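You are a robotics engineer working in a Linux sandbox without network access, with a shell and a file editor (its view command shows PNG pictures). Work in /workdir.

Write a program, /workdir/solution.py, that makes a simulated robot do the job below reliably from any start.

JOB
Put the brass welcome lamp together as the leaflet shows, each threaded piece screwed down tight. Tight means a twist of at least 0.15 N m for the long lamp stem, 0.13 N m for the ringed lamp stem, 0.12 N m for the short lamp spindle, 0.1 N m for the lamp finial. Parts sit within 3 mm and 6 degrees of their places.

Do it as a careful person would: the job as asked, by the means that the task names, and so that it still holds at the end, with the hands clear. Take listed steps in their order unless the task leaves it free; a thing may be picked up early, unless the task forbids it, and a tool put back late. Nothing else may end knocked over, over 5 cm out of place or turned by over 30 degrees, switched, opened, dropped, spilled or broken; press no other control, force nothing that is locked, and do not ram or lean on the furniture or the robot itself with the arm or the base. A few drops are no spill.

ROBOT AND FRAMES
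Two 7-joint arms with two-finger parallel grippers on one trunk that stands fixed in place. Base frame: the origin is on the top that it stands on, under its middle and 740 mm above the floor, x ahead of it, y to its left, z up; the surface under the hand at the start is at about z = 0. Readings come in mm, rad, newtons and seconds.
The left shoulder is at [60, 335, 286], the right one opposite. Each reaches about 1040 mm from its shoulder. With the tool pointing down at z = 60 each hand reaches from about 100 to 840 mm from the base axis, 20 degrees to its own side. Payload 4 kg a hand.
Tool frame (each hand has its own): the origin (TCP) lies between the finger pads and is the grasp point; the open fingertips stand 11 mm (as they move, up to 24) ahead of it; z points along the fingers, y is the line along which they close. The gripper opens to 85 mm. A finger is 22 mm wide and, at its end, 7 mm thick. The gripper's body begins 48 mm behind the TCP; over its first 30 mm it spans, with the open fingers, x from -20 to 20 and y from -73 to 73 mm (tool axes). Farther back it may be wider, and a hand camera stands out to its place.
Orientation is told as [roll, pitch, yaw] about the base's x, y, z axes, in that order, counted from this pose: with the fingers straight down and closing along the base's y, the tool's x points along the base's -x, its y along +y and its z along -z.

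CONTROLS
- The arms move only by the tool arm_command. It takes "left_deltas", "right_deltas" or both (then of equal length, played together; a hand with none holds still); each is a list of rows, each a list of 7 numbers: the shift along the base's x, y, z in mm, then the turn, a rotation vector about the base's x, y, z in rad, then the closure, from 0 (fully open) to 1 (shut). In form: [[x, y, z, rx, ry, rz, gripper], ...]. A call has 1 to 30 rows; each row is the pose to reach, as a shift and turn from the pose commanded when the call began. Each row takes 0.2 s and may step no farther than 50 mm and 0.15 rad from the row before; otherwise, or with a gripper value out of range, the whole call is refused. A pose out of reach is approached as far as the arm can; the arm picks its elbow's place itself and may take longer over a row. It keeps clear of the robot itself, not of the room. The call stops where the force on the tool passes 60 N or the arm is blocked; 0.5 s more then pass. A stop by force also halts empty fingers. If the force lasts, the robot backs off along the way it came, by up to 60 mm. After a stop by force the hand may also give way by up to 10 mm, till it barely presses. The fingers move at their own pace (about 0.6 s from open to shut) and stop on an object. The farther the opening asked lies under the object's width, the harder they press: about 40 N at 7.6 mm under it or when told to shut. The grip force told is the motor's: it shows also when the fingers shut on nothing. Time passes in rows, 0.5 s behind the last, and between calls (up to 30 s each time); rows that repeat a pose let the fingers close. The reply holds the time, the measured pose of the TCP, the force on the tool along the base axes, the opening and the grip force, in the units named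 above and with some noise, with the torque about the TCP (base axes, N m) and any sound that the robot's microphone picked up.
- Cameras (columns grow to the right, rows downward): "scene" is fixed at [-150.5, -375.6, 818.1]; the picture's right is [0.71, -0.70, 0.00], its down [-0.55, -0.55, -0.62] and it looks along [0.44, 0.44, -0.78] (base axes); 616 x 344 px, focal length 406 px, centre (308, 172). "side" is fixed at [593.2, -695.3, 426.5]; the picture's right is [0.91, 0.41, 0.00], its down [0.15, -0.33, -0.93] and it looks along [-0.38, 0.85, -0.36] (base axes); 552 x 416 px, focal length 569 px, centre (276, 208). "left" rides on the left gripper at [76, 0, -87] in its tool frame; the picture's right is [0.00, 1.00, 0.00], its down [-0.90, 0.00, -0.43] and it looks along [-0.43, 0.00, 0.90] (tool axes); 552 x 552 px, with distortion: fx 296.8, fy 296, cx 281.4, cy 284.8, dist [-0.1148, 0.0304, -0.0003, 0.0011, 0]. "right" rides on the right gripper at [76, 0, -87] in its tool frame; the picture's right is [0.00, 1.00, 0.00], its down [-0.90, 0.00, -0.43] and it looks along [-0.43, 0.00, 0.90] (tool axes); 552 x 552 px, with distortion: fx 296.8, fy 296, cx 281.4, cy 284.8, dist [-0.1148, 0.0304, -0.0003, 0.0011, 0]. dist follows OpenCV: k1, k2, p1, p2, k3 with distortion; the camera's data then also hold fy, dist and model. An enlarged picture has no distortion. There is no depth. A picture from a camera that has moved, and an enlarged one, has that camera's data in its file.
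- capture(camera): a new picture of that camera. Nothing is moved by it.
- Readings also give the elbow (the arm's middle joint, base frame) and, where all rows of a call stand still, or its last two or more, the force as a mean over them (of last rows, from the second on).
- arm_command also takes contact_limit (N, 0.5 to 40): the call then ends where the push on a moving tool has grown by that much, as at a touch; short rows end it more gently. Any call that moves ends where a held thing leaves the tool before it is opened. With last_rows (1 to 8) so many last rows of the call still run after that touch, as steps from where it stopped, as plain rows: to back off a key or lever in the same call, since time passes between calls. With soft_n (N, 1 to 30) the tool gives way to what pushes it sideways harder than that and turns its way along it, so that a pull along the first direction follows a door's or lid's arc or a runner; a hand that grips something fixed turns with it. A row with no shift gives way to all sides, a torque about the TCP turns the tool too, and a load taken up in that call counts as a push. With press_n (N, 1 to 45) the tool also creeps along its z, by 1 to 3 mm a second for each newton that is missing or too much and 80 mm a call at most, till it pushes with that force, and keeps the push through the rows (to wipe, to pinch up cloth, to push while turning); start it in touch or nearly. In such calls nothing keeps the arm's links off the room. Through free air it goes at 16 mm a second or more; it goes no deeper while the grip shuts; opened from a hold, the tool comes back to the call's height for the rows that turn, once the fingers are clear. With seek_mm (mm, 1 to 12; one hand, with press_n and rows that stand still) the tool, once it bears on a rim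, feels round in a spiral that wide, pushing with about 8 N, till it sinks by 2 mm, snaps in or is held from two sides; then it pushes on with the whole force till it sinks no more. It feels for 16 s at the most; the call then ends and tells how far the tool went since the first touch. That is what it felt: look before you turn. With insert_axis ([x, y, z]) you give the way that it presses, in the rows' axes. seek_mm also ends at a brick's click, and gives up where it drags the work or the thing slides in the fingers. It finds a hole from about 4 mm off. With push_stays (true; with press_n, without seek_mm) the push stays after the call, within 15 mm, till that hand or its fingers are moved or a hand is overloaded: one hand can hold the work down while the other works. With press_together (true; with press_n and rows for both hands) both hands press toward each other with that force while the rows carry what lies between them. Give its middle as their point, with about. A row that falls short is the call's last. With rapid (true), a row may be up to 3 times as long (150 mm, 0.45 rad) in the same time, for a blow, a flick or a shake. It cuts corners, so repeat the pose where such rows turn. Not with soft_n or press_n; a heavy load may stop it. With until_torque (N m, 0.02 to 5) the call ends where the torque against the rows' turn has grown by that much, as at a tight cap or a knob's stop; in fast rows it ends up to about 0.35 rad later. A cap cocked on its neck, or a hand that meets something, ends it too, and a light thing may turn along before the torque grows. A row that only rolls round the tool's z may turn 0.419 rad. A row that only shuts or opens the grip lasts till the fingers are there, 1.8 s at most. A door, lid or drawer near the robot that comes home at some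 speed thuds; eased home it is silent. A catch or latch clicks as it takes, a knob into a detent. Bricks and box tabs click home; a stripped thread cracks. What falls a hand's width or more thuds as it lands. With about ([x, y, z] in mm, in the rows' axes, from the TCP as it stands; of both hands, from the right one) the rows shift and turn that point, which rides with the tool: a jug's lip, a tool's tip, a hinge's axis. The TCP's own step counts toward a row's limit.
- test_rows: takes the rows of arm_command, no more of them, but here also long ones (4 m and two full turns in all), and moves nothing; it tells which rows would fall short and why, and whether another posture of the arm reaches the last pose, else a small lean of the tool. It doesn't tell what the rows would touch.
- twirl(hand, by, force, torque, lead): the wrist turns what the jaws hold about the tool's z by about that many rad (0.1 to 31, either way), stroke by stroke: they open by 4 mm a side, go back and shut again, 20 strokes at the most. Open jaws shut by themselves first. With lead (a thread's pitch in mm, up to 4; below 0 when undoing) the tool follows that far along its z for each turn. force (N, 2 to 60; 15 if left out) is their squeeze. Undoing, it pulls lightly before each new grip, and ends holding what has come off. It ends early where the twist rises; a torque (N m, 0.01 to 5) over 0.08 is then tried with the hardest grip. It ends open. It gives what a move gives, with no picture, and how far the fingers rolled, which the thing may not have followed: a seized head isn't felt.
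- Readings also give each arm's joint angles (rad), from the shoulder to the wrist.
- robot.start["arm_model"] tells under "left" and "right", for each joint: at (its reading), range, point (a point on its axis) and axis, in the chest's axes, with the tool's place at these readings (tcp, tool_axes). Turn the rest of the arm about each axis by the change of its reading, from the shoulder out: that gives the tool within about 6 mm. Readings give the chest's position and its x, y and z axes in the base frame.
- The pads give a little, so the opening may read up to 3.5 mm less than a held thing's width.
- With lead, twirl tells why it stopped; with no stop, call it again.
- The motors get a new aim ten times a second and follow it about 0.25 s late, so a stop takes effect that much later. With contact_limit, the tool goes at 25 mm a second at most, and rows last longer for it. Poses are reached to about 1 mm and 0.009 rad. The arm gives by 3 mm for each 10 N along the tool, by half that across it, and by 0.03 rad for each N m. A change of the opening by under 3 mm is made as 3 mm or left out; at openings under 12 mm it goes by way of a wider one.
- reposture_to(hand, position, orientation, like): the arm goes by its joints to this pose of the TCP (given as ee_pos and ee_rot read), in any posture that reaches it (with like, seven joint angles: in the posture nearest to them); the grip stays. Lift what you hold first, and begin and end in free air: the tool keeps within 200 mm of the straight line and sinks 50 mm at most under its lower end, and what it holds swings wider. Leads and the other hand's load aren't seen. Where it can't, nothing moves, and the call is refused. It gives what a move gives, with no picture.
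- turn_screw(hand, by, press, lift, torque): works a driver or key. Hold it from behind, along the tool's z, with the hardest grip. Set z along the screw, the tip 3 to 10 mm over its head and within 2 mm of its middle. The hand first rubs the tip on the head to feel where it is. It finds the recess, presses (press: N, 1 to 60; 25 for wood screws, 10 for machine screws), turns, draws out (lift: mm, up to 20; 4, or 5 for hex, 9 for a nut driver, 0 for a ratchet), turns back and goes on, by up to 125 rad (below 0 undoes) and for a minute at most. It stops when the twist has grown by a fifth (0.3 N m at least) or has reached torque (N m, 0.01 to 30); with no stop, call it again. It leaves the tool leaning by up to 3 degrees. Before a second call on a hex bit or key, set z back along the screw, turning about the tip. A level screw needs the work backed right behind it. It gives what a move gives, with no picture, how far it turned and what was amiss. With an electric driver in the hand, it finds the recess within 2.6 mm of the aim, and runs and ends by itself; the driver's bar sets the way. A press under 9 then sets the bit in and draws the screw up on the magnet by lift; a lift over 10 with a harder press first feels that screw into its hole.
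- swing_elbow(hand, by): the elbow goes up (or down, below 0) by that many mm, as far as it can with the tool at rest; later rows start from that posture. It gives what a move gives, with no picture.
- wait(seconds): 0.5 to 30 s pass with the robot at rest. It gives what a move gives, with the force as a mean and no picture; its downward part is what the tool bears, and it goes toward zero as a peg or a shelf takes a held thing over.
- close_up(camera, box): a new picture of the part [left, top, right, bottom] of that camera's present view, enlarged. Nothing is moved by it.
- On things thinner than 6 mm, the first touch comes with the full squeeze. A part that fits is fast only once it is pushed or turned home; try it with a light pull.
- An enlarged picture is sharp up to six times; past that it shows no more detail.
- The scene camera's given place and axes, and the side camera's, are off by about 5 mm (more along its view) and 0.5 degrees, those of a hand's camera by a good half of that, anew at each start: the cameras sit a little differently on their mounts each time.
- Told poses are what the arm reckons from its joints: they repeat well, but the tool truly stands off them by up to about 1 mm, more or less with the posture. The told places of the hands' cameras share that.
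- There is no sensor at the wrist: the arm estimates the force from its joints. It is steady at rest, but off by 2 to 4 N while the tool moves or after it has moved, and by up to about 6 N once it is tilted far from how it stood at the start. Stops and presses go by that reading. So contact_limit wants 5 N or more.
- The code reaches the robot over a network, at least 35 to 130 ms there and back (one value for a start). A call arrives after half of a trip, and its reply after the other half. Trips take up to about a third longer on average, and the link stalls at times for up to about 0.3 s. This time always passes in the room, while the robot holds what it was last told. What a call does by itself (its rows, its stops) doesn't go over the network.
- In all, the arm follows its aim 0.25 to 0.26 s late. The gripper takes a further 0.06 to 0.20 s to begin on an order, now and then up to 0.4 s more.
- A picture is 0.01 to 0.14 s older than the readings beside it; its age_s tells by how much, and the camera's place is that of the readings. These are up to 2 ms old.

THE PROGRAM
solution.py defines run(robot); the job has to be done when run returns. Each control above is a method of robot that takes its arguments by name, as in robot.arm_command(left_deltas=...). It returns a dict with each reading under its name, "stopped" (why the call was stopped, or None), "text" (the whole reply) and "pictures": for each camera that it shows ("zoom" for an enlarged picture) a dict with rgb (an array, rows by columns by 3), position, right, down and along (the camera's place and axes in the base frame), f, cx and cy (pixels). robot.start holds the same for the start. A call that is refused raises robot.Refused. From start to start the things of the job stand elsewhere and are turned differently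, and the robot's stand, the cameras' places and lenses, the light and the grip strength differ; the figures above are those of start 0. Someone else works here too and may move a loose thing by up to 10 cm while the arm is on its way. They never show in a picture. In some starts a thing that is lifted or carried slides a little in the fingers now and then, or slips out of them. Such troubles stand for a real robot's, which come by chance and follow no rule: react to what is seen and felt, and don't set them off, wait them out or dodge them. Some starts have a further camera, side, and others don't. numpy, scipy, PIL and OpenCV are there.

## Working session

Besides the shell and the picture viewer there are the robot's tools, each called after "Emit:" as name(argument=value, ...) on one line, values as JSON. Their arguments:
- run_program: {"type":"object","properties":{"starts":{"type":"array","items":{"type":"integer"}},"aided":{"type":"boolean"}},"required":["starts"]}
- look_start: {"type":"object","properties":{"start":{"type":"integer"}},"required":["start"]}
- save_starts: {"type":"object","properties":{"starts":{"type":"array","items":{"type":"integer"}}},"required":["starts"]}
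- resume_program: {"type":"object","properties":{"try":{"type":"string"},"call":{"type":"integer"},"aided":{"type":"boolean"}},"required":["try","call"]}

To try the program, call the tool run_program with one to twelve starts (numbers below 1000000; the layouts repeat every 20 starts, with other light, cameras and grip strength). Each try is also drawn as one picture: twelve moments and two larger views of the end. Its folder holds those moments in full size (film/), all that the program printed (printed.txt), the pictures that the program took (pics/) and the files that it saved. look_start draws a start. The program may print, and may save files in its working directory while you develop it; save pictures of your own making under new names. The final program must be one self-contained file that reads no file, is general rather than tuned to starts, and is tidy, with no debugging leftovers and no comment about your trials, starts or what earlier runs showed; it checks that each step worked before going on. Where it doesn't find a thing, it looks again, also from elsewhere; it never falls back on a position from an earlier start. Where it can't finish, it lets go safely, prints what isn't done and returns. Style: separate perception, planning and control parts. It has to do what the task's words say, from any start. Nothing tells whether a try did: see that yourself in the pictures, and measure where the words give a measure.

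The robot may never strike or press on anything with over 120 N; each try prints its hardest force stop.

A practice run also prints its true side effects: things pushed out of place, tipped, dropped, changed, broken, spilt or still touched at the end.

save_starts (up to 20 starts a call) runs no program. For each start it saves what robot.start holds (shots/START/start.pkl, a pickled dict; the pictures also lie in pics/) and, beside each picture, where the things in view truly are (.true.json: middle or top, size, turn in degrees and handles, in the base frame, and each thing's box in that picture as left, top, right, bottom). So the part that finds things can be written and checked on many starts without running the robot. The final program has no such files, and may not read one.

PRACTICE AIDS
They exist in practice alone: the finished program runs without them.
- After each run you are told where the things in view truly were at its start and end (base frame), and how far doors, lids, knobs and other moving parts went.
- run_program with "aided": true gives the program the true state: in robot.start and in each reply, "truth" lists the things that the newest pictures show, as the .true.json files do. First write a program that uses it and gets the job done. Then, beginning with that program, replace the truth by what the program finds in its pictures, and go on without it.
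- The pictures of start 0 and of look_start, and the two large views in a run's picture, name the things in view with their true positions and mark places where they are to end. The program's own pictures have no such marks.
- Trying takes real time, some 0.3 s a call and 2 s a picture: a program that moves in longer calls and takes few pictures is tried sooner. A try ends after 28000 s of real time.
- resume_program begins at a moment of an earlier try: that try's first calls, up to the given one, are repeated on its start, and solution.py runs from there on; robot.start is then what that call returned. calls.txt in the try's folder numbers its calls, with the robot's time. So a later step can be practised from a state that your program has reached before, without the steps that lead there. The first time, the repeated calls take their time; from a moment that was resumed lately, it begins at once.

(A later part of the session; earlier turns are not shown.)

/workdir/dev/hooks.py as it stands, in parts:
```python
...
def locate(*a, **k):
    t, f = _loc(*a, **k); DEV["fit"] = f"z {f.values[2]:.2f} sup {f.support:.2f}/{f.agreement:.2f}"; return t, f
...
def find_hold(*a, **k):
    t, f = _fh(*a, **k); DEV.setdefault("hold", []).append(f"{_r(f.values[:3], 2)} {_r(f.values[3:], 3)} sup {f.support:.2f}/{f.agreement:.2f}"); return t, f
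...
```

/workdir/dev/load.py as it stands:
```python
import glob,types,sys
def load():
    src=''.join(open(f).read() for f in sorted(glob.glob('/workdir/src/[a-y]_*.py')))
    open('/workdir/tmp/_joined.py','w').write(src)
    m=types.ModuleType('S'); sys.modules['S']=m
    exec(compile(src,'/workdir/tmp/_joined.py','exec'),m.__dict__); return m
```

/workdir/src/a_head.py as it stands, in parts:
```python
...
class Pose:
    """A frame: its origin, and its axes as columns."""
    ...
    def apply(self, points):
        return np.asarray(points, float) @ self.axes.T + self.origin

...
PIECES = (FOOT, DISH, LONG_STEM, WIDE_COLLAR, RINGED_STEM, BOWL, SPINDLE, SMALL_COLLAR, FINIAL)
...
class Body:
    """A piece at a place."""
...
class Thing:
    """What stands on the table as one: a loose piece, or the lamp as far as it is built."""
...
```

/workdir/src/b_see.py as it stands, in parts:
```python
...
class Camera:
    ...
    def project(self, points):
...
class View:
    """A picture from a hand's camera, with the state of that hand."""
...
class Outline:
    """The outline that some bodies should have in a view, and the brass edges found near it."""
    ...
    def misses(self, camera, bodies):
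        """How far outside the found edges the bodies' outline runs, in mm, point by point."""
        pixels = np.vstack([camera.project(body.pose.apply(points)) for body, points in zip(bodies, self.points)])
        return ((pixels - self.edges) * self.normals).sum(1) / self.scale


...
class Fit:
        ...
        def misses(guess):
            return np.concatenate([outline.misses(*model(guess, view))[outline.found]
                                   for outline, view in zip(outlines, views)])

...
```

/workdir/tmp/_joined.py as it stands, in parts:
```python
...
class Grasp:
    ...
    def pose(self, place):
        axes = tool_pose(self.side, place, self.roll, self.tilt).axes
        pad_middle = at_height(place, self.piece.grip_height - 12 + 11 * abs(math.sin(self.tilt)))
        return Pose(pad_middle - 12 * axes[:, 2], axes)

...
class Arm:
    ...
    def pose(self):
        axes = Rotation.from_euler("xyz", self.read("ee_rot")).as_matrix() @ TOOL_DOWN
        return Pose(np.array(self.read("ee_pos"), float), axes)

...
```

```bash
cd /workdir && cut -c1-220 runs/013_start3/printed.txt | head -170; ls runs/013_start3
```

```text
[24 v5] look_around left [180.0, 160.0, 351.0] missing ['lamp oil bowl', 'long lamp stem', 'small lamp collar', 'lamp foot', 'lamp drip dish', 'short lamp spindle', 'lamp finial']
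[27 v10] look_around left [300.0, 330.0, 350.0] missing ['lamp oil bowl', 'long lamp stem', 'lamp finial']
[30 v13] look_around left [430.0, 199.0, 350.0] missing ['lamp oil bowl']
[33 v15] look_around left [530.0, 59.0, 350.0] missing []
[41 v16] look_around right [180.0, -160.0, 350.0] missing []
[44 v17] look_around right [300.0, -331.0, 350.0] missing []
[46 v18] look_around right [430.0, -200.0, 350.0] missing []
[48 v19] look_around right [530.0, -60.0, 350.0] missing []
[54 v20] spot lamp foot [268.08, -49.01] [-0.9, -1.0] z 2.18 sup 1.00/1.00
[56 v21] spot lamp foot [268.15, -48.79] [-0.8, -0.8] z 2.45 sup 1.00/1.00
[58 v22] spot lamp foot [268.26, -48.13] [-0.7, -0.1] z 2.32 sup 1.00/1.00
[64 v23] spot lamp foot [273.26, -48.2] [4.3, -0.2] z 2.29 sup 1.00/1.00
[65 v24] spot lamp foot [273.1, -47.91] [4.1, 0.1] z 2.42 sup 1.00/1.00
[68 v25] spot lamp foot [273.13, -48.21] [4.1, -0.2] z 2.27 sup 1.00/1.00
[74 v26] spot lamp foot [270.1, -44.16] [1.1, 3.8] z 2.10 sup 1.00/1.00
[76 v27] spot lamp foot [269.8, -44.24] [0.8, 3.8] z 2.66 sup 1.00/1.00
[78 v28] spot lamp foot [270.46, -44.19] [1.5, 3.8] z 2.63 sup 1.00/1.00
[78 v28] calibrate right [-2.97, 0.44, 2.55] [3.5, 1.2, -1.7]
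[84 v29] spot lamp drip dish [160.17, 153.5] [1.2, 0.5] z -0.06 sup 1.00/1.00
[90 v30] spot lamp drip dish [159.94, 153.29] [0.9, 0.3] z -0.05 sup 1.00/1.00
[93 v30] pick_up right lamp drip dish roll 3.14 tilt 0.0 held [-0.11, 0.0, 28.7] w 28.4 F 43.1
[97 v31] spot lamp foot [270.55, -47.04] [1.5, 1.0] z 0.09 sup 0.98/1.00
[97 v32] check_hold slid True [0.57, 0.78, 32.68] axis [-0.003, 0.0] free [0.69, 0.72, 3.98] [-0.002, -0.001, -0.006] sup 0.84/1.00
DEV depth lamp drip dish [ 0.4   0.37 -0.28] [-1.2, 1.2, 3.0]
DEV seat [ 0.276  0.189  0.079  0.    -0.322  0.001 -0.004] 1.0 1.0 64
[110 v33] add lamp drip dish DONE
[114 v34] spot long lamp stem [439.97, -208.98] [2.0, 0.0] z -0.39 sup 0.82/0.82
[122 v35] spot long lamp stem [439.21, -208.96] [1.2, 0.0] z -1.12 sup 0.96/0.96
[128 v35] pick_up right long lamp stem roll 3.14 tilt 0.0 held [0.06, 0.0, 42.0] w 29.3 F 43.4
[132 v36] spot lamp foot [270.8, -46.71] [1.8, 1.3] z -0.06 sup 1.00/1.00
[132 v37] check_hold slid True [-0.61, 0.7, 46.25] axis [-0.015, 0.0] free [-1.12, 0.62, 4.25] [-0.002, 0.011, -0.001] sup 0.94/0.94
DEV depth long lamp stem [-1.38 -1.31  2.67] [-1.7, -2.0, 0.9]
DEV twirl 6.999 None [-1.4  0.2 47.6] [-0.019  0.002  0.   ] 2.43 0.122
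DEV twirl 6.999 None [-2.  -0.1 46. ] [ 0.001  0.016 -0.   ] 1.69 0.309
DEV twirl 4.904 the twist at the wrist rose to the torque asked for [-1.9 -1.2 45.2] [-0.005  0.003  0.   ] 0.68 0.625
DEV twirl 0.175 the twist at the wrist rose to the torque asked for [-2.3  0.  44.8] [-0.002  0.001  0.   ] 0.3 0.728
DEV seat [-0.527 -0.587 -0.4    0.    -0.906 -0.016 -0.013] 0.9 0.9 57
[257 v38] add long lamp stem DONE
[263 v39] spot wide lamp collar [401.68, -84.09] [1.7, 0.9] z 0.38 sup 0.84/0.84
[269 v40] spot wide lamp collar [401.38, -84.22] [1.4, 0.8] z -0.03 sup 0.88/0.88
[277 v40] pick_up right wide lamp collar roll 2.89 tilt 0.0 held [0.71, 0.0, 22.8] w 49.6 F 43.9
[280 v41] spot lamp foot [270.27, -47.26] [2.3, 0.7] z -0.32 sup 1.00/1.00
[280 v42] check_hold slid False [0.42, 0.89, 22.95] axis [-0.001, -0.004] free [-0.37, 0.74, 0.16] [-0.007, 0.003, 0.022] sup 0.86/0.87
DEV depth wide lamp collar [-0.57  0.48 -1.55] [-0.3, -0.6, 6.0]
DEV seat [-0.703  0.513 -0.365  0.    -0.766  0.    -0.012] 0.94 0.94 96
[296 v43] add wide lamp collar DONE
[300 v44] spot ringed lamp stem [412.21, 26.14] [2.2, 1.1] z 0.13 sup 0.91/0.91
[307 v45] spot ringed lamp stem [411.85, 26.03] [1.8, 1.0] z 0.12 sup 0.96/0.96
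[311 v45] pick_up right ringed lamp stem roll 3.14 tilt 0.0 held [-0.29, 0.0, 39.8] w 25.2 F 43.8
[315 v46] spot lamp foot [270.33, -47.27] [2.3, 0.7] z -0.33 sup 1.00/1.00
[315 v47] check_hold slid True [-1.25, 0.7, 44.11] axis [-0.051, 0.002] free [-2.93, 0.65, 4.34] [-0.001, 0.049, -0.006] sup 0.92/0.92
DEV depth ringed lamp stem [-0.5  -0.09  4.6 ] [-1.8, 0.9, 0.3]
DEV twirl 6.999 None [-3.7  0.5 48.5] [-0.055  0.02   0.   ] -0.72 1.447
DEV twirl 6.999 None [-2.6 -0.7 47.6] [-0.007  0.014  0.   ] 1.7 0.426
DEV twirl 6.999 None [-2.6 -0.9 45.6] [-0.008  0.     0.   ] 0.98 0.529
DEV twirl 2.129 the twist at the wrist rose to the torque asked for [-2.3 -0.2 45.5] [-0.    -0.007  0.   ] 2.99 -0.012
DEV twirl 0.017 the twist at the wrist rose to the torque asked for [-0.8  0.9 45.8] [-0.003  0.     0.   ] 2.95 -0.012
DEV seat [-0.778  0.094 -0.37   0.    -0.747  0.005 -0.009] 0.97 0.97 92
[468 v48] add ringed lamp stem DONE
[474 v49] spot lamp oil bowl [395.53, -360.75] [-3.5, 0.2] z -0.21 sup 1.00/1.00
[479 v50] spot lamp oil bowl [395.35, -361.02] [-3.7, -0.0] z -0.34 sup 0.96/0.96
[487 v50] pick_up right lamp oil bowl roll 3.14 tilt 0.0 held [0.27, 0.0, 31.3] w 24.1 F 43.8
[491 v51] spot lamp foot [270.17, -47.36] [2.2, 0.6] z -0.56 sup 1.00/1.00
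[491 v52] check_hold slid False [0.35, 0.66, 31.67] axis [-0.0, 0.001] free [-0.24, 0.8, 0.71] [-0.001, 0.002, 0.04] sup 0.97/0.97
DEV depth lamp oil bowl [-0.98  0.51 -1.37] [-3.6, -1.4, 7.9]
DEV seat [-5.180e-01  5.350e-01 -3.750e-01 -6.800e-02 -1.097e+00 -3.000e-03
  1.000e-03] 0.95 0.95 96
[509 v53] add lamp oil bowl DONE
[515 v54] spot short lamp spindle [497.31, -0.67] [1.3, 0.3] z 0.53 sup 0.84/0.84
[521 v55] spot short lamp spindle [497.32, -0.64] [1.3, 0.4] z 0.30 sup 0.85/0.85
[525 v55] pick_up right short lamp spindle roll 5.14 tilt 0.0 held [-0.22, 0.0, 27.2] w 23.5 F 44.1
[530 v56] spot lamp foot [269.45, -46.77] [1.5, 1.2] z -1.76 sup 1.00/1.00
[530 v57] check_hold slid True [2.62, 0.98, 25.87] axis [0.018, -0.008] free [3.33, 0.81, -1.32] [-0.006, -0.018, -0.013] sup 0.97/0.97
DEV depth short lamp spindle [ 0.37 -0.08  6.17] [-1.1, -1.6, 2.6]
[542 v58] spot lamp foot [265.59, -49.04] [0.6, 1.0] z -1.76 sup 1.00/1.00
[542 v59] check_hold slid False [2.87, 0.52, 25.89] axis [0.016, -0.01] free [-0.03, -0.36, 0.23] [0.0, 0.006, -0.045] sup 0.98/0.98
DEV depth short lamp spindle [0.72 0.68 6.17] [-1.3, -1.2, 1.3]
[554 v60] spot lamp foot [263.44, -50.82] [1.4, 1.2] z -1.65 sup 1.00/1.00
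[554 v61] check_hold slid False [2.68, 0.58, 25.81] axis [0.015, -0.01] free [-0.51, 0.04, 0.21] [-0.004, 0.009, 0.0] sup 0.98/0.98
DEV depth short lamp spindle [0.65 0.61 6.24] [1.0, 1.9, 1.3]
short lamp spindle: the short lamp spindle does not go onto the stud
[566 v62] check_hold slid True [0.28, 1.3, 27.7] axis [0.058, -0.007] free [-1.25, 0.58, 1.8] [0.001, -0.043, 0.072] sup 0.87/0.91
[572 v62] put_down done
[576 v63] spot short lamp spindle [500.16, 0.19] [1.2, 0.2] z 0.48 sup 0.85/0.85
[582 v64] spot short lamp spindle [500.18, 0.26] [1.2, 0.3] z 0.47 sup 0.87/0.87
[586 v64] pick_up right short lamp spindle roll 5.14 tilt 0.0 held [0.36, 0.0, 26.6] w 23.2 F 44.0
[591 v65] spot lamp foot [261.99, -53.17] [1.0, -0.2] z -1.70 sup 1.00/1.00
[591 v66] check_hold slid False [2.19, 0.61, 26.5] axis [-0.001, -0.005] free [2.54, 0.62, -0.74] [-0.002, -0.016, 0.007] sup 0.98/0.98
DEV depth short lamp spindle [-0.5   0.59  5.2 ] [-2.4, 2.3, 3.3]
DEV twirl 6.999 None [-1.2 -0.2 30.3] [ 0.009  0.004 -0.   ] 2.42 -0.33
DEV twirl 6.999 None [-1.7  0.2 29.6] [ 0.009  0.005 -0.   ] 1.69 -0.225
DEV twirl 6.999 None [-1.2 -0.  28.1] [ 0.001  0.008 -0.   ] 0.97 -0.117
DEV twirl 6.999 None [-1.4  0.4 27. ] [-0.004 -0.01   0.   ] 3.38 -0.485
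DEV twirl 6.999 None [-1.4  0.4 26.3] [-0.001 -0.008  0.   ] 2.66 -0.367
DEV twirl 3.246 the twist at the wrist rose to the torque asked for [-1.1  0.4 25.5] [ 0.003 -0.001  0.   ] 3.34 -0.475
DEV twirl 0.017 the twist at the wrist rose to the torque asked for [-1.   0.4 25.3] [ 0.004 -0.002  0.   ] 3.29 -0.466
DEV seat [ 0.57   0.961 -0.438  0.002 -0.099 -0.011 -0.006] 1.0 1.0 47
[823 v67] add short lamp spindle DONE
[828 v68] spot small lamp collar [458.48, 107.84] [1.5, 0.8] z 0.30 sup 0.85/0.85
small lamp collar: the small lamp collar is not where it was
[838 v71] look_around right [439.0, 86.0, 320.0] missing []
[843 v72] spot small lamp collar [446.78, 159.45] [1.8, 0.4] z 0.41 sup 0.84/0.84
[848 v73] spot small lamp collar [446.77, 159.43] [1.8, 0.4] z 0.20 sup 0.88/0.88
[856 v73] pick_up right small lamp collar roll 3.14 tilt 0.0 held [0.19, 0.0, 24.5] w 34.8 F 43.9
[861 v74] spot lamp foot [262.51, -52.77] [1.5, 0.2] z -1.68 sup 1.00/1.00
[861 v75] check_hold slid False [0.27, 0.36, 24.51] axis [0.001, 0.004] free [0.02, 0.31, -0.2] [-0.003, 0.01, 0.004] sup 0.96/0.96
DEV depth small lamp collar [ 0.13  0.33 -1.21] [-3.0, -0.9, 6.4]
DEV seat [ 0.602  0.472 -0.527  0.002 -0.43   0.005 -0.011] 0.99 0.99 74
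[876 v76] add small lamp collar DONE
lamp finial: the lamp finial is not where it was
[884 v79] look_around right [444.0, -88.0, 319.0] missing ['lamp finial']
[885 v81] look_around right [504.0, -50.0, 320.0] missing []
lamp finial: the lamp finial is not where it was
[893 v84] look_around right [449.0, -86.0, 320.0] missing ['lamp finial']
[895 v86] look_around right [508.0, -48.0, 320.0] missing []
lamp finial: the lamp finial is not where it was
[903 v89] look_around right [448.0, -86.0, 320.0] missing ['lamp finial']
[905 v91] look_around right [508.0, -49.0, 320.0] missing []
lamp finial: the lamp finial is not where it was
[913 v94] look_around right [449.0, -86.0, 320.0] missing ['lamp finial']
[914 v96] look_around right [508.0, -48.0, 320.0] missing []
lamp finial: the lamp finial is not where it was
[922 v99] look_around right [448.0, -86.0, 321.0] missing ['lamp finial']
[924 v101] look_around right [508.0, -48.0, 320.0] missing []
lamp finial: the lamp finial is not where it was
----------------------------------------------------------------------------------------------------------------------------------------------------------------------------------------------------------------------------
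END 933.4 small lamp collar
calls.txt
dev.pkl
film
film.png
pics
printed.txt
solution.py
```

```bash
cd /workdir && cat dev/t1.py dev/t2.py dev/profiles.py; cut -c1-220 runs/013_start19/printed.txt | head -70
```

```text
import sys; sys.path.insert(0,'dev')
from load import load; S=load()
import pickle,numpy as np,cv2,time
from scipy.spatial.transform import Rotation as Rot
FL=np.diag([-1.,1,-1])
P={p.name:p for p in S.PIECES}
def view(p,mount=np.zeros(6),w=85): return S.View(p,S.Pose(np.array(p['tcp']),Rot.from_euler('xyz',p['rot']).as_matrix()@FL),w,mount)
def overlay(v,cam,bodies,gain=1.6):
    im=np.clip(v.rgb[:,:,::-1]*gain,0,255).astype(np.uint8); im[v.hidden>0]//=2
    o=S.Outline(v,cam,bodies,0.8); px=np.vstack([cam.project(b.pose.apply(q)) for b,q in zip(bodies,o.points)]); m=o.misses(cam,bodies)
    for q,f,e in zip(px,o.found,m): cv2.circle(im,tuple(np.round(q*16).astype(int)),24,(0,255,0) if f and abs(e)<.3 else (0,255,255) if f else (0,0,255),-1,cv2.LINE_AA,4)
    return im
if __name__=='__main__':
  ims=[]
  for s in (2,8,13,16):
    pics,tr=pickle.load(open(f'runs/011_start{s}/data.pkl','rb'))
    for i,p in enumerate(pics):
        if p['tag']=='wide': continue
        v=view(p); pc=P[p['tag']]; c=tr[p['tag']]['centre']; t=time.time()
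        model=lambda x,v:(v.camera,[S.standing(pc,[x[0],x[1],x[3]],x[2])])
        f=max((S.fit_outlines(model,[v],[c[0],c[1],a,0],[10,10,1,2]) for a in ((0,.4,.8) if pc.spouts else (0,))),key=lambda f:f.support)
        print(s,i,p['hand'][0],p['tag'],np.round(f.values-[c[0],c[1],0,0],1),round(f.support,2),round(f.agreement,2),f.points,round(time.time()-t,2))
        if s==8: ims.append(cv2.resize(overlay(v,*model(f.values,v)),(276,276),interpolation=cv2.INTER_AREA))
  ims=ims[:15]; cv2.imwrite('tmp/m1.png',np.vstack([np.hstack(ims[i:i+5]) for i in (0,5,10)]))
import sys; sys.path.insert(0,'dev')
from t1 import *
def mk(raw,mount=np.zeros(6)): return S.View(raw[0],S.Pose(raw[1],raw[2]),raw[3],mount)
if __name__=='__main__':
  ims=[]
  for s in (19,7):
    data,T=pickle.load(open(f'runs/012_start{s}/data.pkl','rb'))
    V=[mk(r) for h,t,r in data if t=='lamp foot']; c=T['lamp foot']['centre']
    model=lambda x,v:(v.told.corrected(x[:6]),[S.standing(S.FOOT,[x[6],x[7],0])])
    t=time.time(); f=S.fit_outlines(model,V,[0]*6+c[:2],[3,3,4,.006,.006,.006,10,10],8)
    print(s,len(V),np.round(f.values,4),f.support,time.time()-t); mount=f.values[:6]
    for h,t,r in data:
        if t=='wide': continue
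        v=mk(r,mount); pc=P[t]; c=T[t]['centre']
        model=lambda x,v:(v.camera,[S.standing(pc,[x[0],x[1],x[3]],x[2])])
        f=max((S.fit_outlines(model,[v],[c[0],c[1],a,0],[10,10,1,.5]) for a in ((0,.4,.8) if pc.spouts else (0,))),key=lambda f:f.support)
        print('  ',t[:14],np.round(f.values-[c[0],c[1],0,0],2),round(f.support,2),round(f.agreement,2))
        if t in('lamp finial','lamp foot','short lamp spindle') and v.tool.local(S.at_height(c,0))[0]<-50 or t=='lamp finial': ims.append(cv2.resize(overlay(v,*model(f.values,v)),(400,400),interpolation=cv2.INTER_AREA))
  ims=(ims+[ims[0]*0]*8)[:8]; cv2.imwrite('tmp/m1.png',np.vstack([np.hstack(ims[i:i+4]) for i in (0,4)]))
import sys,glob; sys.path.insert(0,'dev')
from t2 import *
import dataclasses
obs=[]  # (group, piece name, raw view, start xy, tight)
for s in (19,7):
    data,T=pickle.load(open(f'runs/012_start{s}/data.pkl','rb'))
    for i,(h,t,r) in enumerate(d for d in data if d[1]!='wide'):
        if s==7 and t=='lamp foot' and i>0: continue
        obs.append((f'{s}',t,mk(r),T[t]['centre'][:2]))
for s in (2,8,13,16):
    pics,T=pickle.load(open(f'runs/011_start{s}/data.pkl','rb'))
    for p in pics:
        if p['tag']!='wide': obs.append((f'{s}{p["hand"][0]}',p['tag'],view(p),T[p['tag']]['centre'][:2]))
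for f in sys.argv[1:]:
    for g,t,r,c in pickle.load(open(f,'rb')): obs.append((f+g,t,mk(r),c))
idx={}; x0=[]; sg=[]
def block(k,v,s):
    if k not in idx: idx[k]=np.arange(len(x0),len(x0)+len(v)); x0.extend(v); sg.extend(s)
    return idx[k]
for pc in S.PIECES:
    pr=np.array(pc.profile,float); s=np.full(pr.shape,0.5 if pc.name not in('lamp finial','lamp drip dish') else 1.5); s[pr[:,1]==0,1]=.15; s[-1,1]=.15
    block(pc.name,list(pr.ravel()),list(s.ravel()))
sel=[]
for i,(g,t,v,c) in enumerate(obs):
    pc=P[t]; a=0
    if pc.spouts:
        f=max((S.fit_outlines(lambda x,v:(v.camera,[S.standing(pc,[x[0],x[1],x[3]],x[2])]),[v],[c[0],c[1],a,0],[10,10,1,3]) for a in (0,.4,.8)),key=lambda f:f.support); a=f.values[2]; c=f.values[:2]
    e=0.25 if v.camera.pose.origin[2]<260 else 0.5
    sel.append(np.concatenate([block(g,[0]*6,[3,3,4,.006,.006,.006]),block((g,t),[c[0],c[1],a],[3,3,1]),block(i,[0,0,0],[e,e,e]),idx[t]]))
x0=np.array(x0,float); sg=np.array(sg,float); x=x0.copy()
def setup(y,v,pc):
    return v.told.corrected(y[:6]),S.standing(pc,[y[6]+y[9],y[7]+y[10],y[11]],y[8])
for reach in (7,5,4,3,2,1.5,1.2,1,.8,.6,.6,.5,.5):
    pcs={t:dataclasses.replace(P[t],profile=tuple(map(tuple,x[idx[t]].reshape(-1,2)))) for t in P}
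    H=np.eye(len(x)); b=(x-x0)/sg; stat={}
    for (g,t,v,c),ii in zip(obs,sel):
        y=x[ii]; pc=pcs[t]; cam,body=setup(y,v,pc); o=S.Outline(v,cam,[body],reach)
        pts=o.points[0]; rr=np.hypot(pts[:,0],pts[:,1]); pr=np.array(pc.profile); rz=np.stack([np.minimum(rr,pr[:,0].max()),pts[:,2]],1)
        A,B=pr[:-1],pr[1:]; u=np.clip(((rz[:,None]-A)*(B-A)).sum(2)/((B-A)**2).sum(1),0,1); d=np.linalg.norm(rz[:,None]-A-u[...,None]*(B-A),axis=2); k=d.argmin(1); u=u[np.arange(len(k)),k]
        def res(yy):
            dv=(yy[12:]-y[12:]).reshape(-1,2); dd=dv[k]*(1-u[:,None])+dv[k+1]*u[:,None]
            o.points=[np.column_stack([pts[:,:2]*(1+dd[:,0]/rr)[:,None],pts[:,2]+dd[:,1]])]
            c_,b_=setup(yy,v,pc); return o.misses(c_,[b_])[o.found]
        r=res(y); J=np.stack([(res(y+e)-r)*100 for e in np.diag(sg[ii]/100)],1)
        if reach>2.5: J[:,12:]=0
        w=1/(1+(r/(.5*reach))**2)**2/(0.2*max(1,3/o.scale.mean()))**2 if len(r) else r
        H[np.ix_(ii,ii)]+=(J.T*w)@J; b[ii]+=(J.T*w)@r; stat.setdefault(t,[]).append((o.found.mean(),np.sqrt(np.mean(r**2)) if len(r) else 0))
    x=x-np.linalg.solve(H,b)*sg
C=np.sqrt(np.diag(np.linalg.inv(H)))*sg
for t in P: print(t,np.round(np.mean(stat[t],0),2),'\n   ',', '.join(f'({r:.1f}{"?"*int(a>.25)}, {z:.1f}{"?"*int(b>.25)})' for (r,z),(a,b) in zip(x[idx[t]].reshape(-1,2),C[idx[t]].reshape(-1,2))))
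for g in sorted({o[0] for o in obs}): print(g,np.round(x[idx[g]][:3],1),np.round(x[idx[g]][3:]*1000,1))
print('view errors rms',np.round(np.sqrt(np.mean([x[idx[i]]**2 for i in range(len(obs)) if obs[i][0] in('19','7')],0)),2))
[23 v9] look_around left [180.0, 160.0, 350.0] missing ['lamp oil bowl', 'lamp finial']
[28 v11] look_around left [300.0, 330.0, 350.0] missing ['lamp oil bowl', 'lamp finial']
[31 v14] look_around left [430.0, 199.0, 350.0] missing []
[34 v15] look_around left [530.0, 59.0, 350.0] missing []
[42 v16] look_around right [180.0, -160.0, 350.0] missing []
[44 v18] look_around right [300.0, -330.0, 349.0] missing []
[47 v19] look_around right [430.0, -200.0, 349.0] missing []
[50 v20] look_around right [530.0, -59.0, 350.0] missing []
[63 v21] spot lamp foot [433.06, 300.29] [-2.9, 1.3] z 0.30 sup 1.00/1.00
[64 v22] spot lamp foot [433.11, 300.47] [-2.9, 1.5] z 0.20 sup 1.00/1.00
[67 v23] spot lamp foot [432.79, 299.8] [-3.2, 0.8] z 0.22 sup 1.00/1.00
[72 v24] spot lamp foot [437.67, 296.22] [1.7, -2.8] z 0.34 sup 1.00/1.00
[74 v25] spot lamp foot [437.78, 296.39] [1.8, -2.6] z 0.14 sup 1.00/1.00
[77 v26] spot lamp foot [437.98, 296.13] [2.0, -2.9] z 0.31 sup 1.00/1.00
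[82 v27] spot lamp foot [438.72, 302.0] [2.7, 3.0] z 0.50 sup 1.00/1.00
[84 v28] spot lamp foot [439.03, 302.1] [3.0, 3.1] z 0.13 sup 1.00/1.00
[87 v29] spot lamp foot [438.43, 302.2] [2.4, 3.2] z 0.43 sup 1.00/1.00
[87 v29] calibrate left [-3.31, 0.36, 0.74] [-3.3, -0.2, 2.2]
[94 v30] spot ringed lamp stem [305.33, 337.65] [0.3, 0.6] z -0.18 sup 0.89/0.89
[101 v31] spot ringed lamp stem [305.17, 337.47] [0.2, 0.5] z -0.33 sup 0.99/0.99
[105 v31] pick_up left ringed lamp stem roll 3.14 tilt -0.17 held [4.75, 0.0, 41.7] w 25.5 F 40.7
[106 v32] check_hold slid False [4.74, -0.74, 42.01] axis [-0.167, 0.002] free [-0.6, -0.56, 0.83] [0.003, 0.01, -0.007] sup 0.98/0.99
[113 v32] put_down done
[122 v33] spot lamp drip dish [205.4, -53.6] [1.4, 4.4] z -0.03 sup 1.00/1.00
[124 v34] spot lamp drip dish [205.27, -53.88] [1.3, 4.1] z 0.14 sup 1.00/1.00
[126 v35] spot lamp drip dish [206.25, -54.16] [2.3, 3.8] z 0.27 sup 1.00/1.00
[132 v36] spot lamp drip dish [201.05, -55.58] [-3.0, 2.4] z 0.42 sup 1.00/1.00
[133 v37] spot lamp drip dish [201.39, -55.37] [-2.6, 2.6] z 0.57 sup 1.00/1.00
[136 v38] spot lamp drip dish [202.3, -56.05] [-1.7, 2.0] z 0.98 sup 1.00/1.00
[143 v39] spot lamp drip dish [205.3, -58.48] [1.3, -0.5] z 0.11 sup 1.00/1.00
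[145 v40] spot lamp drip dish [205.1, -58.11] [1.1, -0.1] z 0.01 sup 1.00/1.00
[147 v41] spot lamp drip dish [205.91, -58.62] [1.9, -0.6] z 0.37 sup 1.00/1.00
lamp drip dish: the right camera could not be calibrated
   [149] test_rows: right hand would fall short: row 14, 15, 16 (row 14: joint 6, 7 at its end (1 is at the shoulder); short by 2.0 mm and 0.489 rad; another posture of the arm reaches the last pose)
   [149] test_rows: right hand would fall short: row 14, 15, 16 (row 14: joint 6, 7 at its end (1 is at the shoulder); short by 2.0 mm and 0.524 rad; another posture of the arm reaches the last pose)
   [149] test_rows: right hand would fall short: row 15, 16, 17 (row 15: joint 6, 7 at its end (1 is at the shoulder); short by 2.0 mm and 0.471 rad; another posture of the arm reaches the last pose)
[155 v42] spot lamp drip dish [201.09, -55.48] [-2.9, 2.5] z 0.33 sup 1.00/1.00
[157 v43] spot lamp drip dish [201.56, -55.63] [-2.4, 2.4] z 0.59 sup 1.00/1.00
[159 v44] spot lamp drip dish [202.71, -56.16] [-1.3, 1.8] z 0.76 sup 1.00/1.00
[165 v45] spot lamp drip dish [205.38, -58.55] [1.4, -0.5] z 0.15 sup 1.00/1.00
[167 v46] spot lamp drip dish [204.98, -57.82] [1.0, 0.2] z 0.06 sup 1.00/1.00
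[169 v47] spot lamp drip dish [205.82, -58.55] [1.8, -0.5] z 0.44 sup 1.00/1.00
lamp drip dish: the right camera could not be calibrated
   [171] test_rows: right hand would fall short: row 14, 15, 16 (row 14: joint 6, 7 at its end (1 is at the shoulder); short by 1.0 mm and 0.506 rad; another posture of the arm reaches the last pose)
   [171] test_rows: right hand would fall short: row 14, 15, 16 (row 14: joint 6, 7 at its end (1 is at the shoulder); short by 2.0 mm and 0.541 rad; another posture of the arm reaches the last pose)
   [171] test_rows: right hand would fall short: row 15, 16, 17 (row 15: joint 6, 7 at its end (1 is at the shoulder); short by 2.0 mm and 0.471 rad; another posture of the arm reaches the last pose)
[177 v48] spot lamp drip dish [201.24, -55.7] [-2.8, 2.3] z 0.21 sup 1.00/1.00
[179 v49] spot lamp drip dish [201.54, -55.48] [-2.5, 2.5] z 0.42 sup 1.00/1.00
[181 v50] spot lamp drip dish [202.22, -56.25] [-1.8, 1.7] z 0.79 sup 1.00/1.00
[188 v51] spot lamp drip dish [205.2, -58.61] [1.2, -0.6] z -0.05 sup 1.00/1.00
[190 v52] spot lamp drip dish [204.92, -57.93] [0.9, 0.1] z -0.02 sup 1.00/1.00
[192 v53] spot lamp drip dish [206.01, -58.58] [2.0, -0.6] z 0.31 sup 1.00/1.00
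lamp drip dish: the right camera could not be calibrated
   [194] test_rows: right hand would fall short: row 14, 15, 16 (row 14: joint 6, 7 at its end (1 is at the shoulder); short by 1.0 mm and 0.506 rad; another posture of the arm reaches the last pose)
   [194] test_rows: right hand would fall short: row 14, 15, 16 (row 14: joint 6, 7 at its end (1 is at the shoulder); short by 1.0 mm and 0.541 rad; another posture of the arm reaches the last pose)
   [194] test_rows: right hand would fall short: row 15, 16, 17 (row 15: joint 6, 7 at its end (1 is at the shoulder); short by 2.0 mm and 0.471 rad; another posture of the arm reaches the last pose)
[200 v54] spot lamp drip dish [200.94, -55.67] [-3.1, 2.3] z 0.02 sup 1.00/1.00
[202 v55] spot lamp drip dish [201.36, -55.74] [-2.6, 2.3] z 0.73 sup 1.00/1.00
[204 v56] spot lamp drip dish [202.33, -56.02] [-1.7, 2.0] z 0.92 sup 1.00/1.00
[210 v57] spot lamp drip dish [205.31, -58.37] [1.3, -0.4] z 0.03 sup 1.00/1.00
[212 v58] spot lamp drip dish [205.16, -57.77] [1.2, 0.2] z -0.02 sup 1.00/1.00
[214 v59] spot lamp drip dish [205.68, -58.41] [1.7, -0.4] z 0.23 sup 1.00/1.00
lamp drip dish: the right camera could not be calibrated
   [216] test_rows: right hand would fall short: row 14, 15, 16 (row 14: joint 6, 7 at its end (1 is at the shoulder); short by 1.0 mm and 0.506 rad; another posture of the arm reaches the last pose)
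   [216] test_rows: right hand would fall short: row 14, 15, 16 (row 14: joint 6, 7 at its end (1 is at the shoulder); short by 1.0 mm and 0.541 rad; another posture of the arm reaches the last pose)
   [216] test_rows: right hand would fall short: row 15, 16, 17 (row 15: joint 6, 7 at its end (1 is at the shoulder); short by 2.0 mm and 0.471 rad; another posture of the arm reaches the last pose)
[222 v60] spot lamp drip dish [201.06, -55.42] [-2.9, 2.6] z 0.28 sup 1.00/1.00
[223 v61] spot lamp drip dish [201.58, -55.53] [-2.4, 2.5] z 0.47 sup 1.00/1.00
[226 v62] spot lamp drip dish [202.4, -56.02] [-1.6, 2.0] z 0.73 sup 1.00/1.00
[231 v63] spot lamp drip dish [205.45, -58.69] [1.4, -0.7] z 0.28 sup 1.00/1.00
```

```bash
cd /workdir && cat > dev/d.py <<'EOF'
import sys; sys.path.insert(0,'dev')
from load import load; S=load()
import pickle,numpy as np,cv2,time
np.set_printoptions(suppress=True,linewidth=200)
P={p.name:p for p in S.PIECES}
def dl(run): return pickle.load(open(f'runs/{run}/dev.pkl','rb'))
def held(d): return S.Body(P[d['held'][0]],S.Pose(d['held'][1],d['held'][2])) if d['held'] else None
def mk(d,mount=None,hide=False):
    p=dict(d['picture']); p['rgb']=cv2.imdecode(np.frombuffer(p['png'],np.uint8),1)[:,:,::-1]
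    tool=S.Pose(*d['tool']); h=held(d) if hide else None
    v=S.View(p,tool,d['opening'],d['mount'] if mount is None else mount,S.Body(h.piece,tool@h.pose) if h else None); v.raw=p['rgb']; return v
def thing(d,name):
    n,pl,sp=d['things'][name]; i=S.PIECES.index(P[name]); return S.Thing(S.PIECES[i:i+n],pl,sp)
def overlay(v,cam,bodies,gain=1.4,dots=True):
    im=np.clip(v.raw[:,:,::-1]*gain,0,255).astype(np.uint8); im[v.hidden>0]//=2
    if not dots: return im
    o=S.Outline(v,cam,bodies,0.8); px=np.vstack([cam.project(b.pose.apply(q)) for b,q in zip(bodies,o.points)]); m=o.misses(cam,bodies)
    for q,f,e in zip(px,o.found,m): cv2.circle(im,tuple(np.round(q*16).astype(int)),24,(0,255,0) if f and abs(e)<.3 else (0,255,255) if f else (0,0,255),-1,cv2.LINE_AA,4)
    return im
def sheet(ims,cols,size=400,out='tmp/m1.png'):
    ims=[cv2.resize(i,(size,size),interpolation=cv2.INTER_AREA) for i in ims]
    while len(ims)%cols: ims.append(ims[0]*0)
    cv2.imwrite(out,np.vstack([np.hstack(ims[i:i+cols]) for i in range(0,len(ims),cols)]))
EOF
cat > tmp/a.py <<'EOF'
import sys; sys.path.insert(0,'dev')
from d import *
D=dl('013_start3')['views']
ims=[]
for i in (76,78,80,81):
    d=D[i]; v=mk(d); t=S.Thing((S.FINIAL,),thing(D[76],'lamp finial').place)
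    t2,f=S.locate(v,t,.5); print(i,d['tag'],f)
    ims.append(overlay(v,v.camera,t2.bodies))
for i in (31,36,46,56):
    d=D[i]; v=mk(d); h,f=S.find_hold(v,held(d),(4,0.5,5,0.01,0.15,0.1)); print(i,d['tag'],f)
    ims.append(overlay(v,v.camera,[S.Body(h.piece,v.tool@h.pose)]))
sheet(ims,4,450)
EOF
python3 tmp/a.py
```

```text
76 /add/pick_up/spot Fit(values=array([473.55598391, -69.52018085,   0.34056331,   0.        ]), support=np.float64(0.6547619047619048), agreement=np.float64(0.6547619047619048), points=55, matched=55)
78 /add/search/look_around Fit(values=array([473.9117239 , -69.70589363,  -0.03060831,   0.        ]), support=np.float64(0.6666666666666666), agreement=np.float64(0.6666666666666666), points=46, matched=46)
80 /add/search/look_around Fit(values=array([474.07037557, -69.59168217,  -0.02676763,   0.        ]), support=np.float64(0.7894736842105263), agreement=np.float64(0.7894736842105263), points=60, matched=60)
81 /add/pick_up/spot Fit(values=array([473.61157574, -69.56060586,   0.33933991,   0.        ]), support=np.float64(0.6785714285714286), agreement=np.float64(0.6785714285714286), points=57, matched=57)
31 /add/put_on/check_hold Fit(values=array([ 0.68812692,  0.71829799,  3.97967716, -0.00200138, -0.00051699, -0.00550496]), support=np.float64(0.8352941176470589), agreement=np.float64(1.0), points=71, matched=71)
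36 /add/put_on/check_hold Fit(values=array([-1.11648496,  0.61735511,  4.25021946, -0.00187366,  0.01060511, -0.00096018]), support=np.float64(0.9382716049382716), agreement=np.float64(0.9382716049382716), points=76, matched=76)
46 /add/put_on/check_hold Fit(values=array([-2.92590729,  0.65172439,  4.34358323, -0.00129654,  0.04945287, -0.00564612]), support=np.float64(0.92), agreement=np.float64(0.92), points=69, matched=69)
56 /add/put_on/check_hold Fit(values=array([ 3.32533993,  0.8095768 , -1.31861469, -0.00617409, -0.01759754, -0.01251093]), support=np.float64(0.9714285714285714), agreement=np.float64(0.9714285714285714), points=68, matched=68)
```

View /workdir/tmp/m1.png

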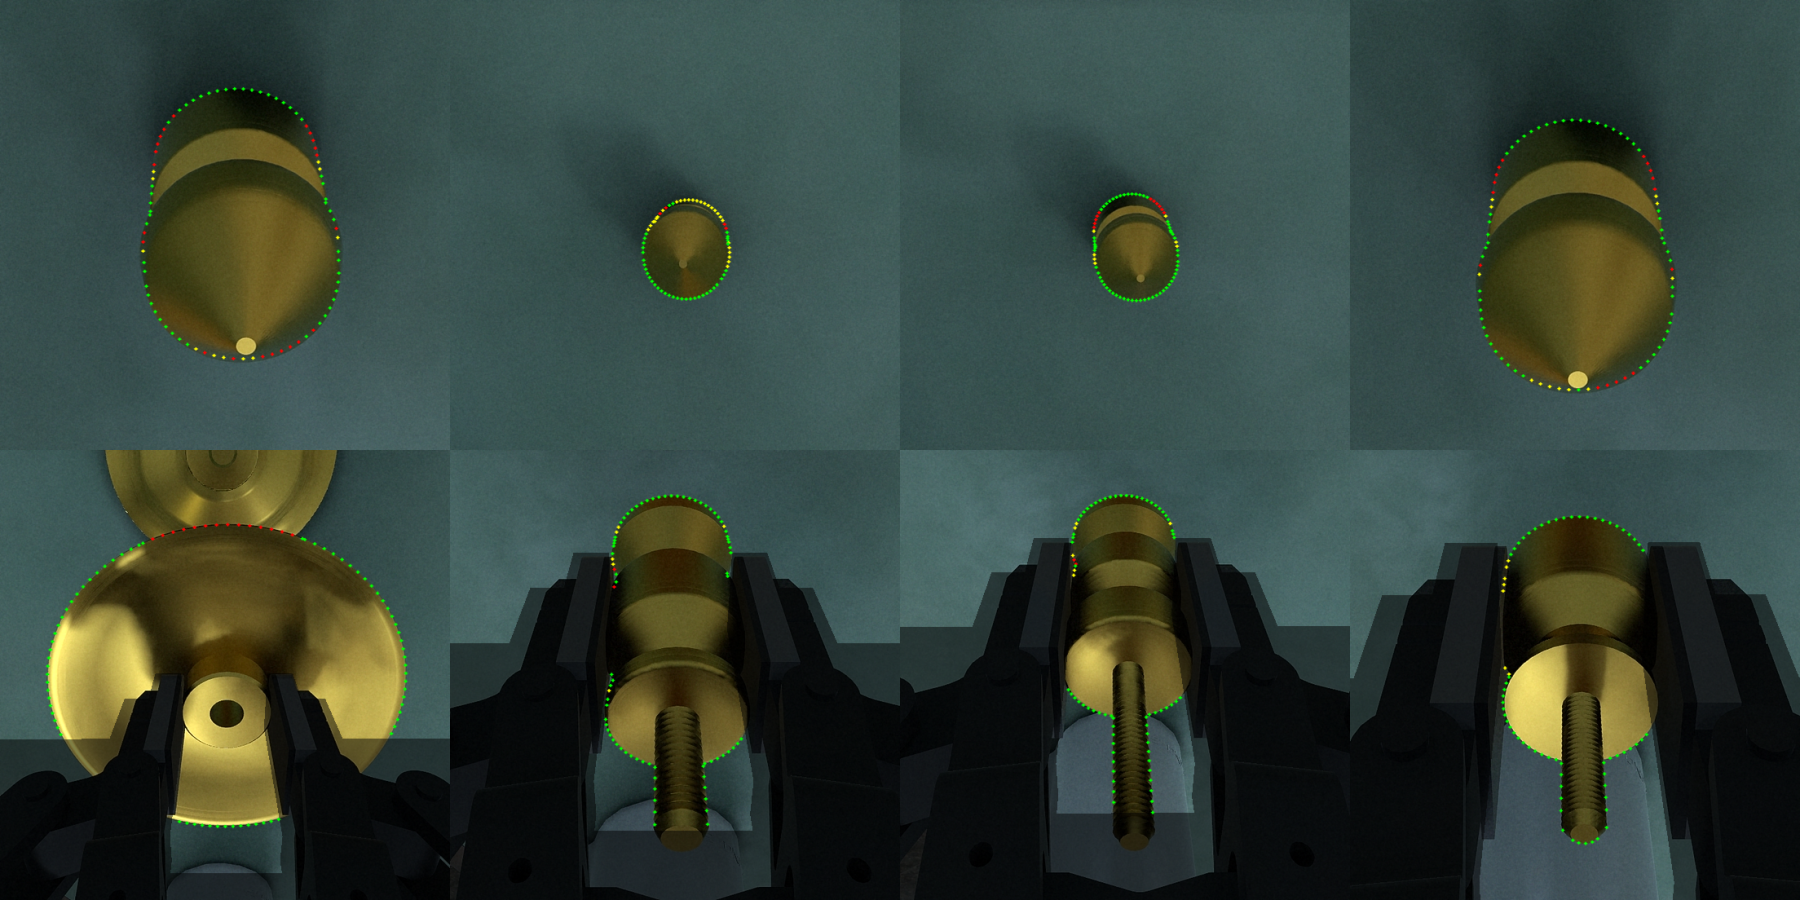

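```bash
cd /workdir && cat > tmp/a.py <<'EOF'
import sys; sys.path.insert(0,'dev')
from d import *
D=dl('013_start3')['views']
ims=[]
for i in (54,56,63,65,44,46):
    d=D[i]; v=mk(d); ims.append(np.clip((v.raw[:,:,::-1]/255.)**.6*300,0,255).astype(np.uint8)); print(i,d['tag'],d['picture']['f'],d['opening'])
sheet(ims,3,552)
EOF
python3 tmp/a.py; cut -c1-200 runs/009_start3/printed.txt | head -60
```

```text
54 /add/pick_up/spot 1077.4 41.5
56 /add/put_on/check_hold 994.4 23.5
63 /add/pick_up/spot 1078.7 42.3
65 /add/put_on/check_hold 981.6 23.2
44 /add/pick_up/spot 701.3 43.5
46 /add/put_on/check_hold 662.2 25.2
lamp drip dish 23.4 [158.7, 152.8, 28.9] [-0.002, 0.004, -2.346] F [-2.7, -0.4, 1.9] T [-0.06, -0.27, 0.1] w 28.7 44.3
  >> arm_command ["stopped in row 17 (right hand): the force on the tool changed by as much as was asked; the commanded pose now lies on the row's line, as far along as the tool got"]
down 32.9 [269.0, -47.9, 63.8] [-0.005, 0.003, -2.342] F [0.6, -1.9, 3.2] T [0.23, -0.01, 0.07] w 28.7 43.9
  bottom at 35.3 seat 35
[('lamp foot', [269.0, -48.0, 30.0], 47.0, 0), ('lamp drip dish', [269.0, -48.0, 43.0], 134.0, 0)]
long lamp stem 43.9 [438.8, -209.4, 42.8] [0.0, 0.0, -2.342] F [-2.8, 1.1, 0.6] T [-0.25, -0.32, -0.02] w 29.6 43.5
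  >> arm_command ["stopped in row 6 (right hand): the force on the tool changed by as much as was asked; the commanded pose now lies on the row's line, as far along as the tool got"]
down 52.2 [269.0, -47.8, 98.2] [0.002, 0.0, -2.342] F [-1.1, 0.5, -1.6] T [-0.04, -0.22, 0.11] w 29.6 44.5
  bottom at 56.2 seat 51
  >> twirl ['fingers rolled: 6.999', 'strokes: 4']
    None 85.9 [268.9, -48.4, 96.6] [0.01, -0.007, -3.062] [1.134, 0.443, 0.271, 2.119, -0.195, 0.616, -0.648] [141.9, -168.0, 665.0]
  >> twirl ['fingers rolled: 6.999', 'strokes: 4']
    None 119.0 [268.9, -47.7, 94.7] [0.028, 0.0, 2.501] [1.194, 0.461, 0.349, 2.105, -0.253, 0.644, -1.309] [135.1, -156.0, 661.9]
  >> twirl ['fingers rolled: 4.747', 'strokes: 4', 'stopped: the twist at the wrist rose to the torque asked for']
    the twist at the wrist rose to the torque asked for 148.0 [268.1, -48.1, 94.1] [0.025, 0.026, 1.604] [1.36, 0.497, 0.585, 2.107, -0.426, 0.691, -2.025] [109.0, -132.0, 654.2]
  >> twirl ['fingers rolled: 0.0', 'strokes: 2', 'stopped: the twist at the wrist rose to the torque asked for']
    the twist at the wrist rose to the torque asked for 159.5 [267.1, -47.6, 94.1] [0.008, 0.021, 1.565] [1.382, 0.492, 0.597, 2.121, -0.431, 0.672, -2.066] [104.0, -132.9, 655.0]
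[('lamp foot', [267.0, -49.0, 30.0], 42.0, 0), ('long lamp stem', [267.0, -49.0, 91.0], -45.0, 0)]
wide lamp collar 174.6 [400.0, -84.5, 22.8] [0.009, 0.002, -2.34] F [-0.3, -0.1, 1.4] T [-0.05, -0.06, 0.01] w 48.7 43.5
  >> arm_command ["stopped in row 5 (right hand): the force on the tool changed by as much as was asked; the commanded pose now lies on the row's line, as far along as the tool got"]
down 180.4 [267.8, -48.5, 152.6] [0.004, 0.0, -2.344] F [-1.7, -1.4, -1.9] T [0.2, -0.13, 0.0] w 48.7 44.3
  bottom at 130.1 seat 111
[('lamp foot', [267.0, -49.0, 30.0], 42.0, 0), ('wide lamp collar', [268.0, -48.0, 136.0], -32.0, 0)]
ringed lamp stem 189.0 [410.6, 24.6, 40.3] [-0.003, -0.002, -2.342] F [-4.0, 0.3, 2.8] T [0.0, -0.6, 0.02] w 25.2 43.3
  >> arm_command ["stopped in row 5 (right hand): the force on the tool changed by as much as was asked; the commanded pose now lies on the row's line, as far along as the tool got"]
down 195.7 [267.0, -48.5, 169.3] [0.003, -0.002, -2.339] F [-1.5, 1.7, 0.7] T [-0.2, -0.19, 0.13] w 25.2 43.8
  bottom at 129.3 seat 123
  >> twirl ['fingers rolled: 6.999', 'strokes: 4']
    None 230.5 [266.9, -48.8, 167.7] [0.01, 0.002, -3.058] [1.213, 0.29, 0.34, 2.035, -0.117, 0.841, -0.724] [108.3, -217.0, 688.0]
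  >> twirl ['fingers rolled: 6.999', 'strokes: 4']
    None 265.8 [266.8, -48.5, 166.1] [0.005, 0.009, 2.506] [1.264, 0.297, 0.405, 2.04, -0.143, 0.836, -1.414] [103.0, -212.2, 688.0]
  >> twirl ['fingers rolled: 6.999', 'strokes: 4']
    None 300.1 [266.9, -49.3, 164.7] [0.005, 0.019, 1.796] [1.34, 0.314, 0.504, 2.035, -0.182, 0.853, -2.08] [95.8, -202.0, 684.9]
  >> twirl ['fingers rolled: 1.257', 'strokes: 3', 'stopped: the twist at the wrist rose to the torque asked for']
    the twist at the wrist rose to the torque asked for 324.0 [267.4, -49.0, 164.2] [0.005, -0.003, -3.018] [1.012, 0.291, 0.099, 2.032, -0.037, 0.826, -0.77] [129.0, -229.9, 689.1]
  >> twirl ['fingers rolled: 0.017', 'strokes: 2', 'stopped: the twist at the wrist rose to the torque asked for']
    the twist at the wrist rose to the torque asked for 335.5 [267.7, -49.0, 164.3] [0.002, -0.004, -3.072] [1.014, 0.291, 0.105, 2.035, -0.042, 0.822, -0.817] [129.0, -229.9, 689.1]
[('lamp foot', [267.0, -49.0, 30.0], 42.0, 0), ('ringed lamp stem', [267.0, -49.0, 162.0], -102.0, 0)]
lamp oil bowl 349.1 [399.0, -360.7, 31.0] [0.002, 0.0, -2.339] F [-1.3, 2.0, 0.4] T [-0.4, -0.24, 0.12] w 22.9 43.9
  >> arm_command ["stopped in row 4 (right hand): the force on the tool changed by as much as was asked; the commanded pose now lies on the row's line, as far along as the tool got"]
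down 358.0 [266.7, -49.5, 232.7] [0.002, 0.0, -2.337] F [-3.0, 1.0, 3.8] T [-0.23, -0.52, 0.16] w 22.9 43.8
  bottom at 201.7 seat 171
[('lamp foot', [267.0, -49.0, 30.0], 42.0, 0), ('lamp oil bowl', [270.0, -51.0, 213.0], 102.0, 0)]
short lamp spindle 367.2 [495.6, -0.6, 27.4] [0.003, 0.005, -2.342] F [-2.3, 1.6, 2.7] T [-0.33, -0.38, 0.0] w 23.5 44.0
  >> arm_command ["stopped in row 4 (right hand): the force on the tool changed by as much as was asked; the commanded pose now lies on the row's line, as far along as the tool got"]
down 375.3 [270.7, -45.5, 235.2] [-0.004, 0.009, -2.339] F [1.6, 1.4, 1.4] T [0.1, -0.36, 0.03] w 23.2 43.7
  bottom at 208.2 seat 194
  >> twirl ['fingers rolled: 2.618', 'strokes: 2', 'stopped: the grip shut on nothing']
    the grip shut on nothing 395.9 [266.4, -50.0, 232.0] [-0.005, -0.002, -1.815] [0.686, 0.201, -0.288, 1.904, 0.061, 1.051, 0.328] [126.9, -282.8, 699.0]
  >> twirl ['fingers rolled: 0.0', 'strokes: 0', 'stopped: the jaws are shut, and hold nothing']
    the jaws are shut, and hold nothing 397.9 [266.4, -50.0, 231.9] [-0.005, -0.002, -1.815] [0.686, 0.201, -0.288, 1.904, 0.061, 1.051, 0.328] [126.9, -282.8, 699.0]
  >> twirl ['fingers rolled: 0.0', 'strokes: 0', 'stopped: the jaws are shut, and hold nothing']
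    the jaws are shut, and hold nothing 400.1 [266.4, -50.0, 232.0] [-0.005, -0.002, -1.815] [0.686, 0.201, -0.288, 1.904, 0.061, 1.051, 0.328] [126.9, -282.8, 699.0]
  >> twirl ['fingers rolled: 0.0', 'strokes: 0', 'stopped: the jaws are shut, and hold nothing']
    the jaws are shut, and hold nothing 402.1 [266.4, -50.0, 232.0] [-0.005, -0.002, -1.815] [0.686, 0.201, -0.288, 1.904, 0.061, 1.051, 0.328] [126.9, -282.8, 699.0]
  >> twirl ['fingers rolled: 0.0', 'strokes: 0', 'stopped: the jaws are shut, and hold nothing']
    the jaws are shut, and hold nothing 404.2 [266.4, -50.0, 231.9] [-0.005, -0.002, -1.815] [0.686, 0.201, -0.288, 1.904, 0.061, 1.051, 0.328] [126.9, -282.8, 699.0]
  >> twirl ['fingers rolled: 0.0', 'strokes: 0', 'stopped: the jaws are shut, and hold nothing']
    the jaws are shut, and hold nothing 406.3 [266.4, -50.0, 231.9] [-0.005, -0.002, -1.815] [0.686, 0.201, -0.288, 1.904, 0.061, 1.051, 0.328] [126.9, -282.8, 699.0]
  >> twirl ['fingers rolled: 0.0', 'strokes: 0', 'stopped: the jaws are shut, and hold nothing']
```

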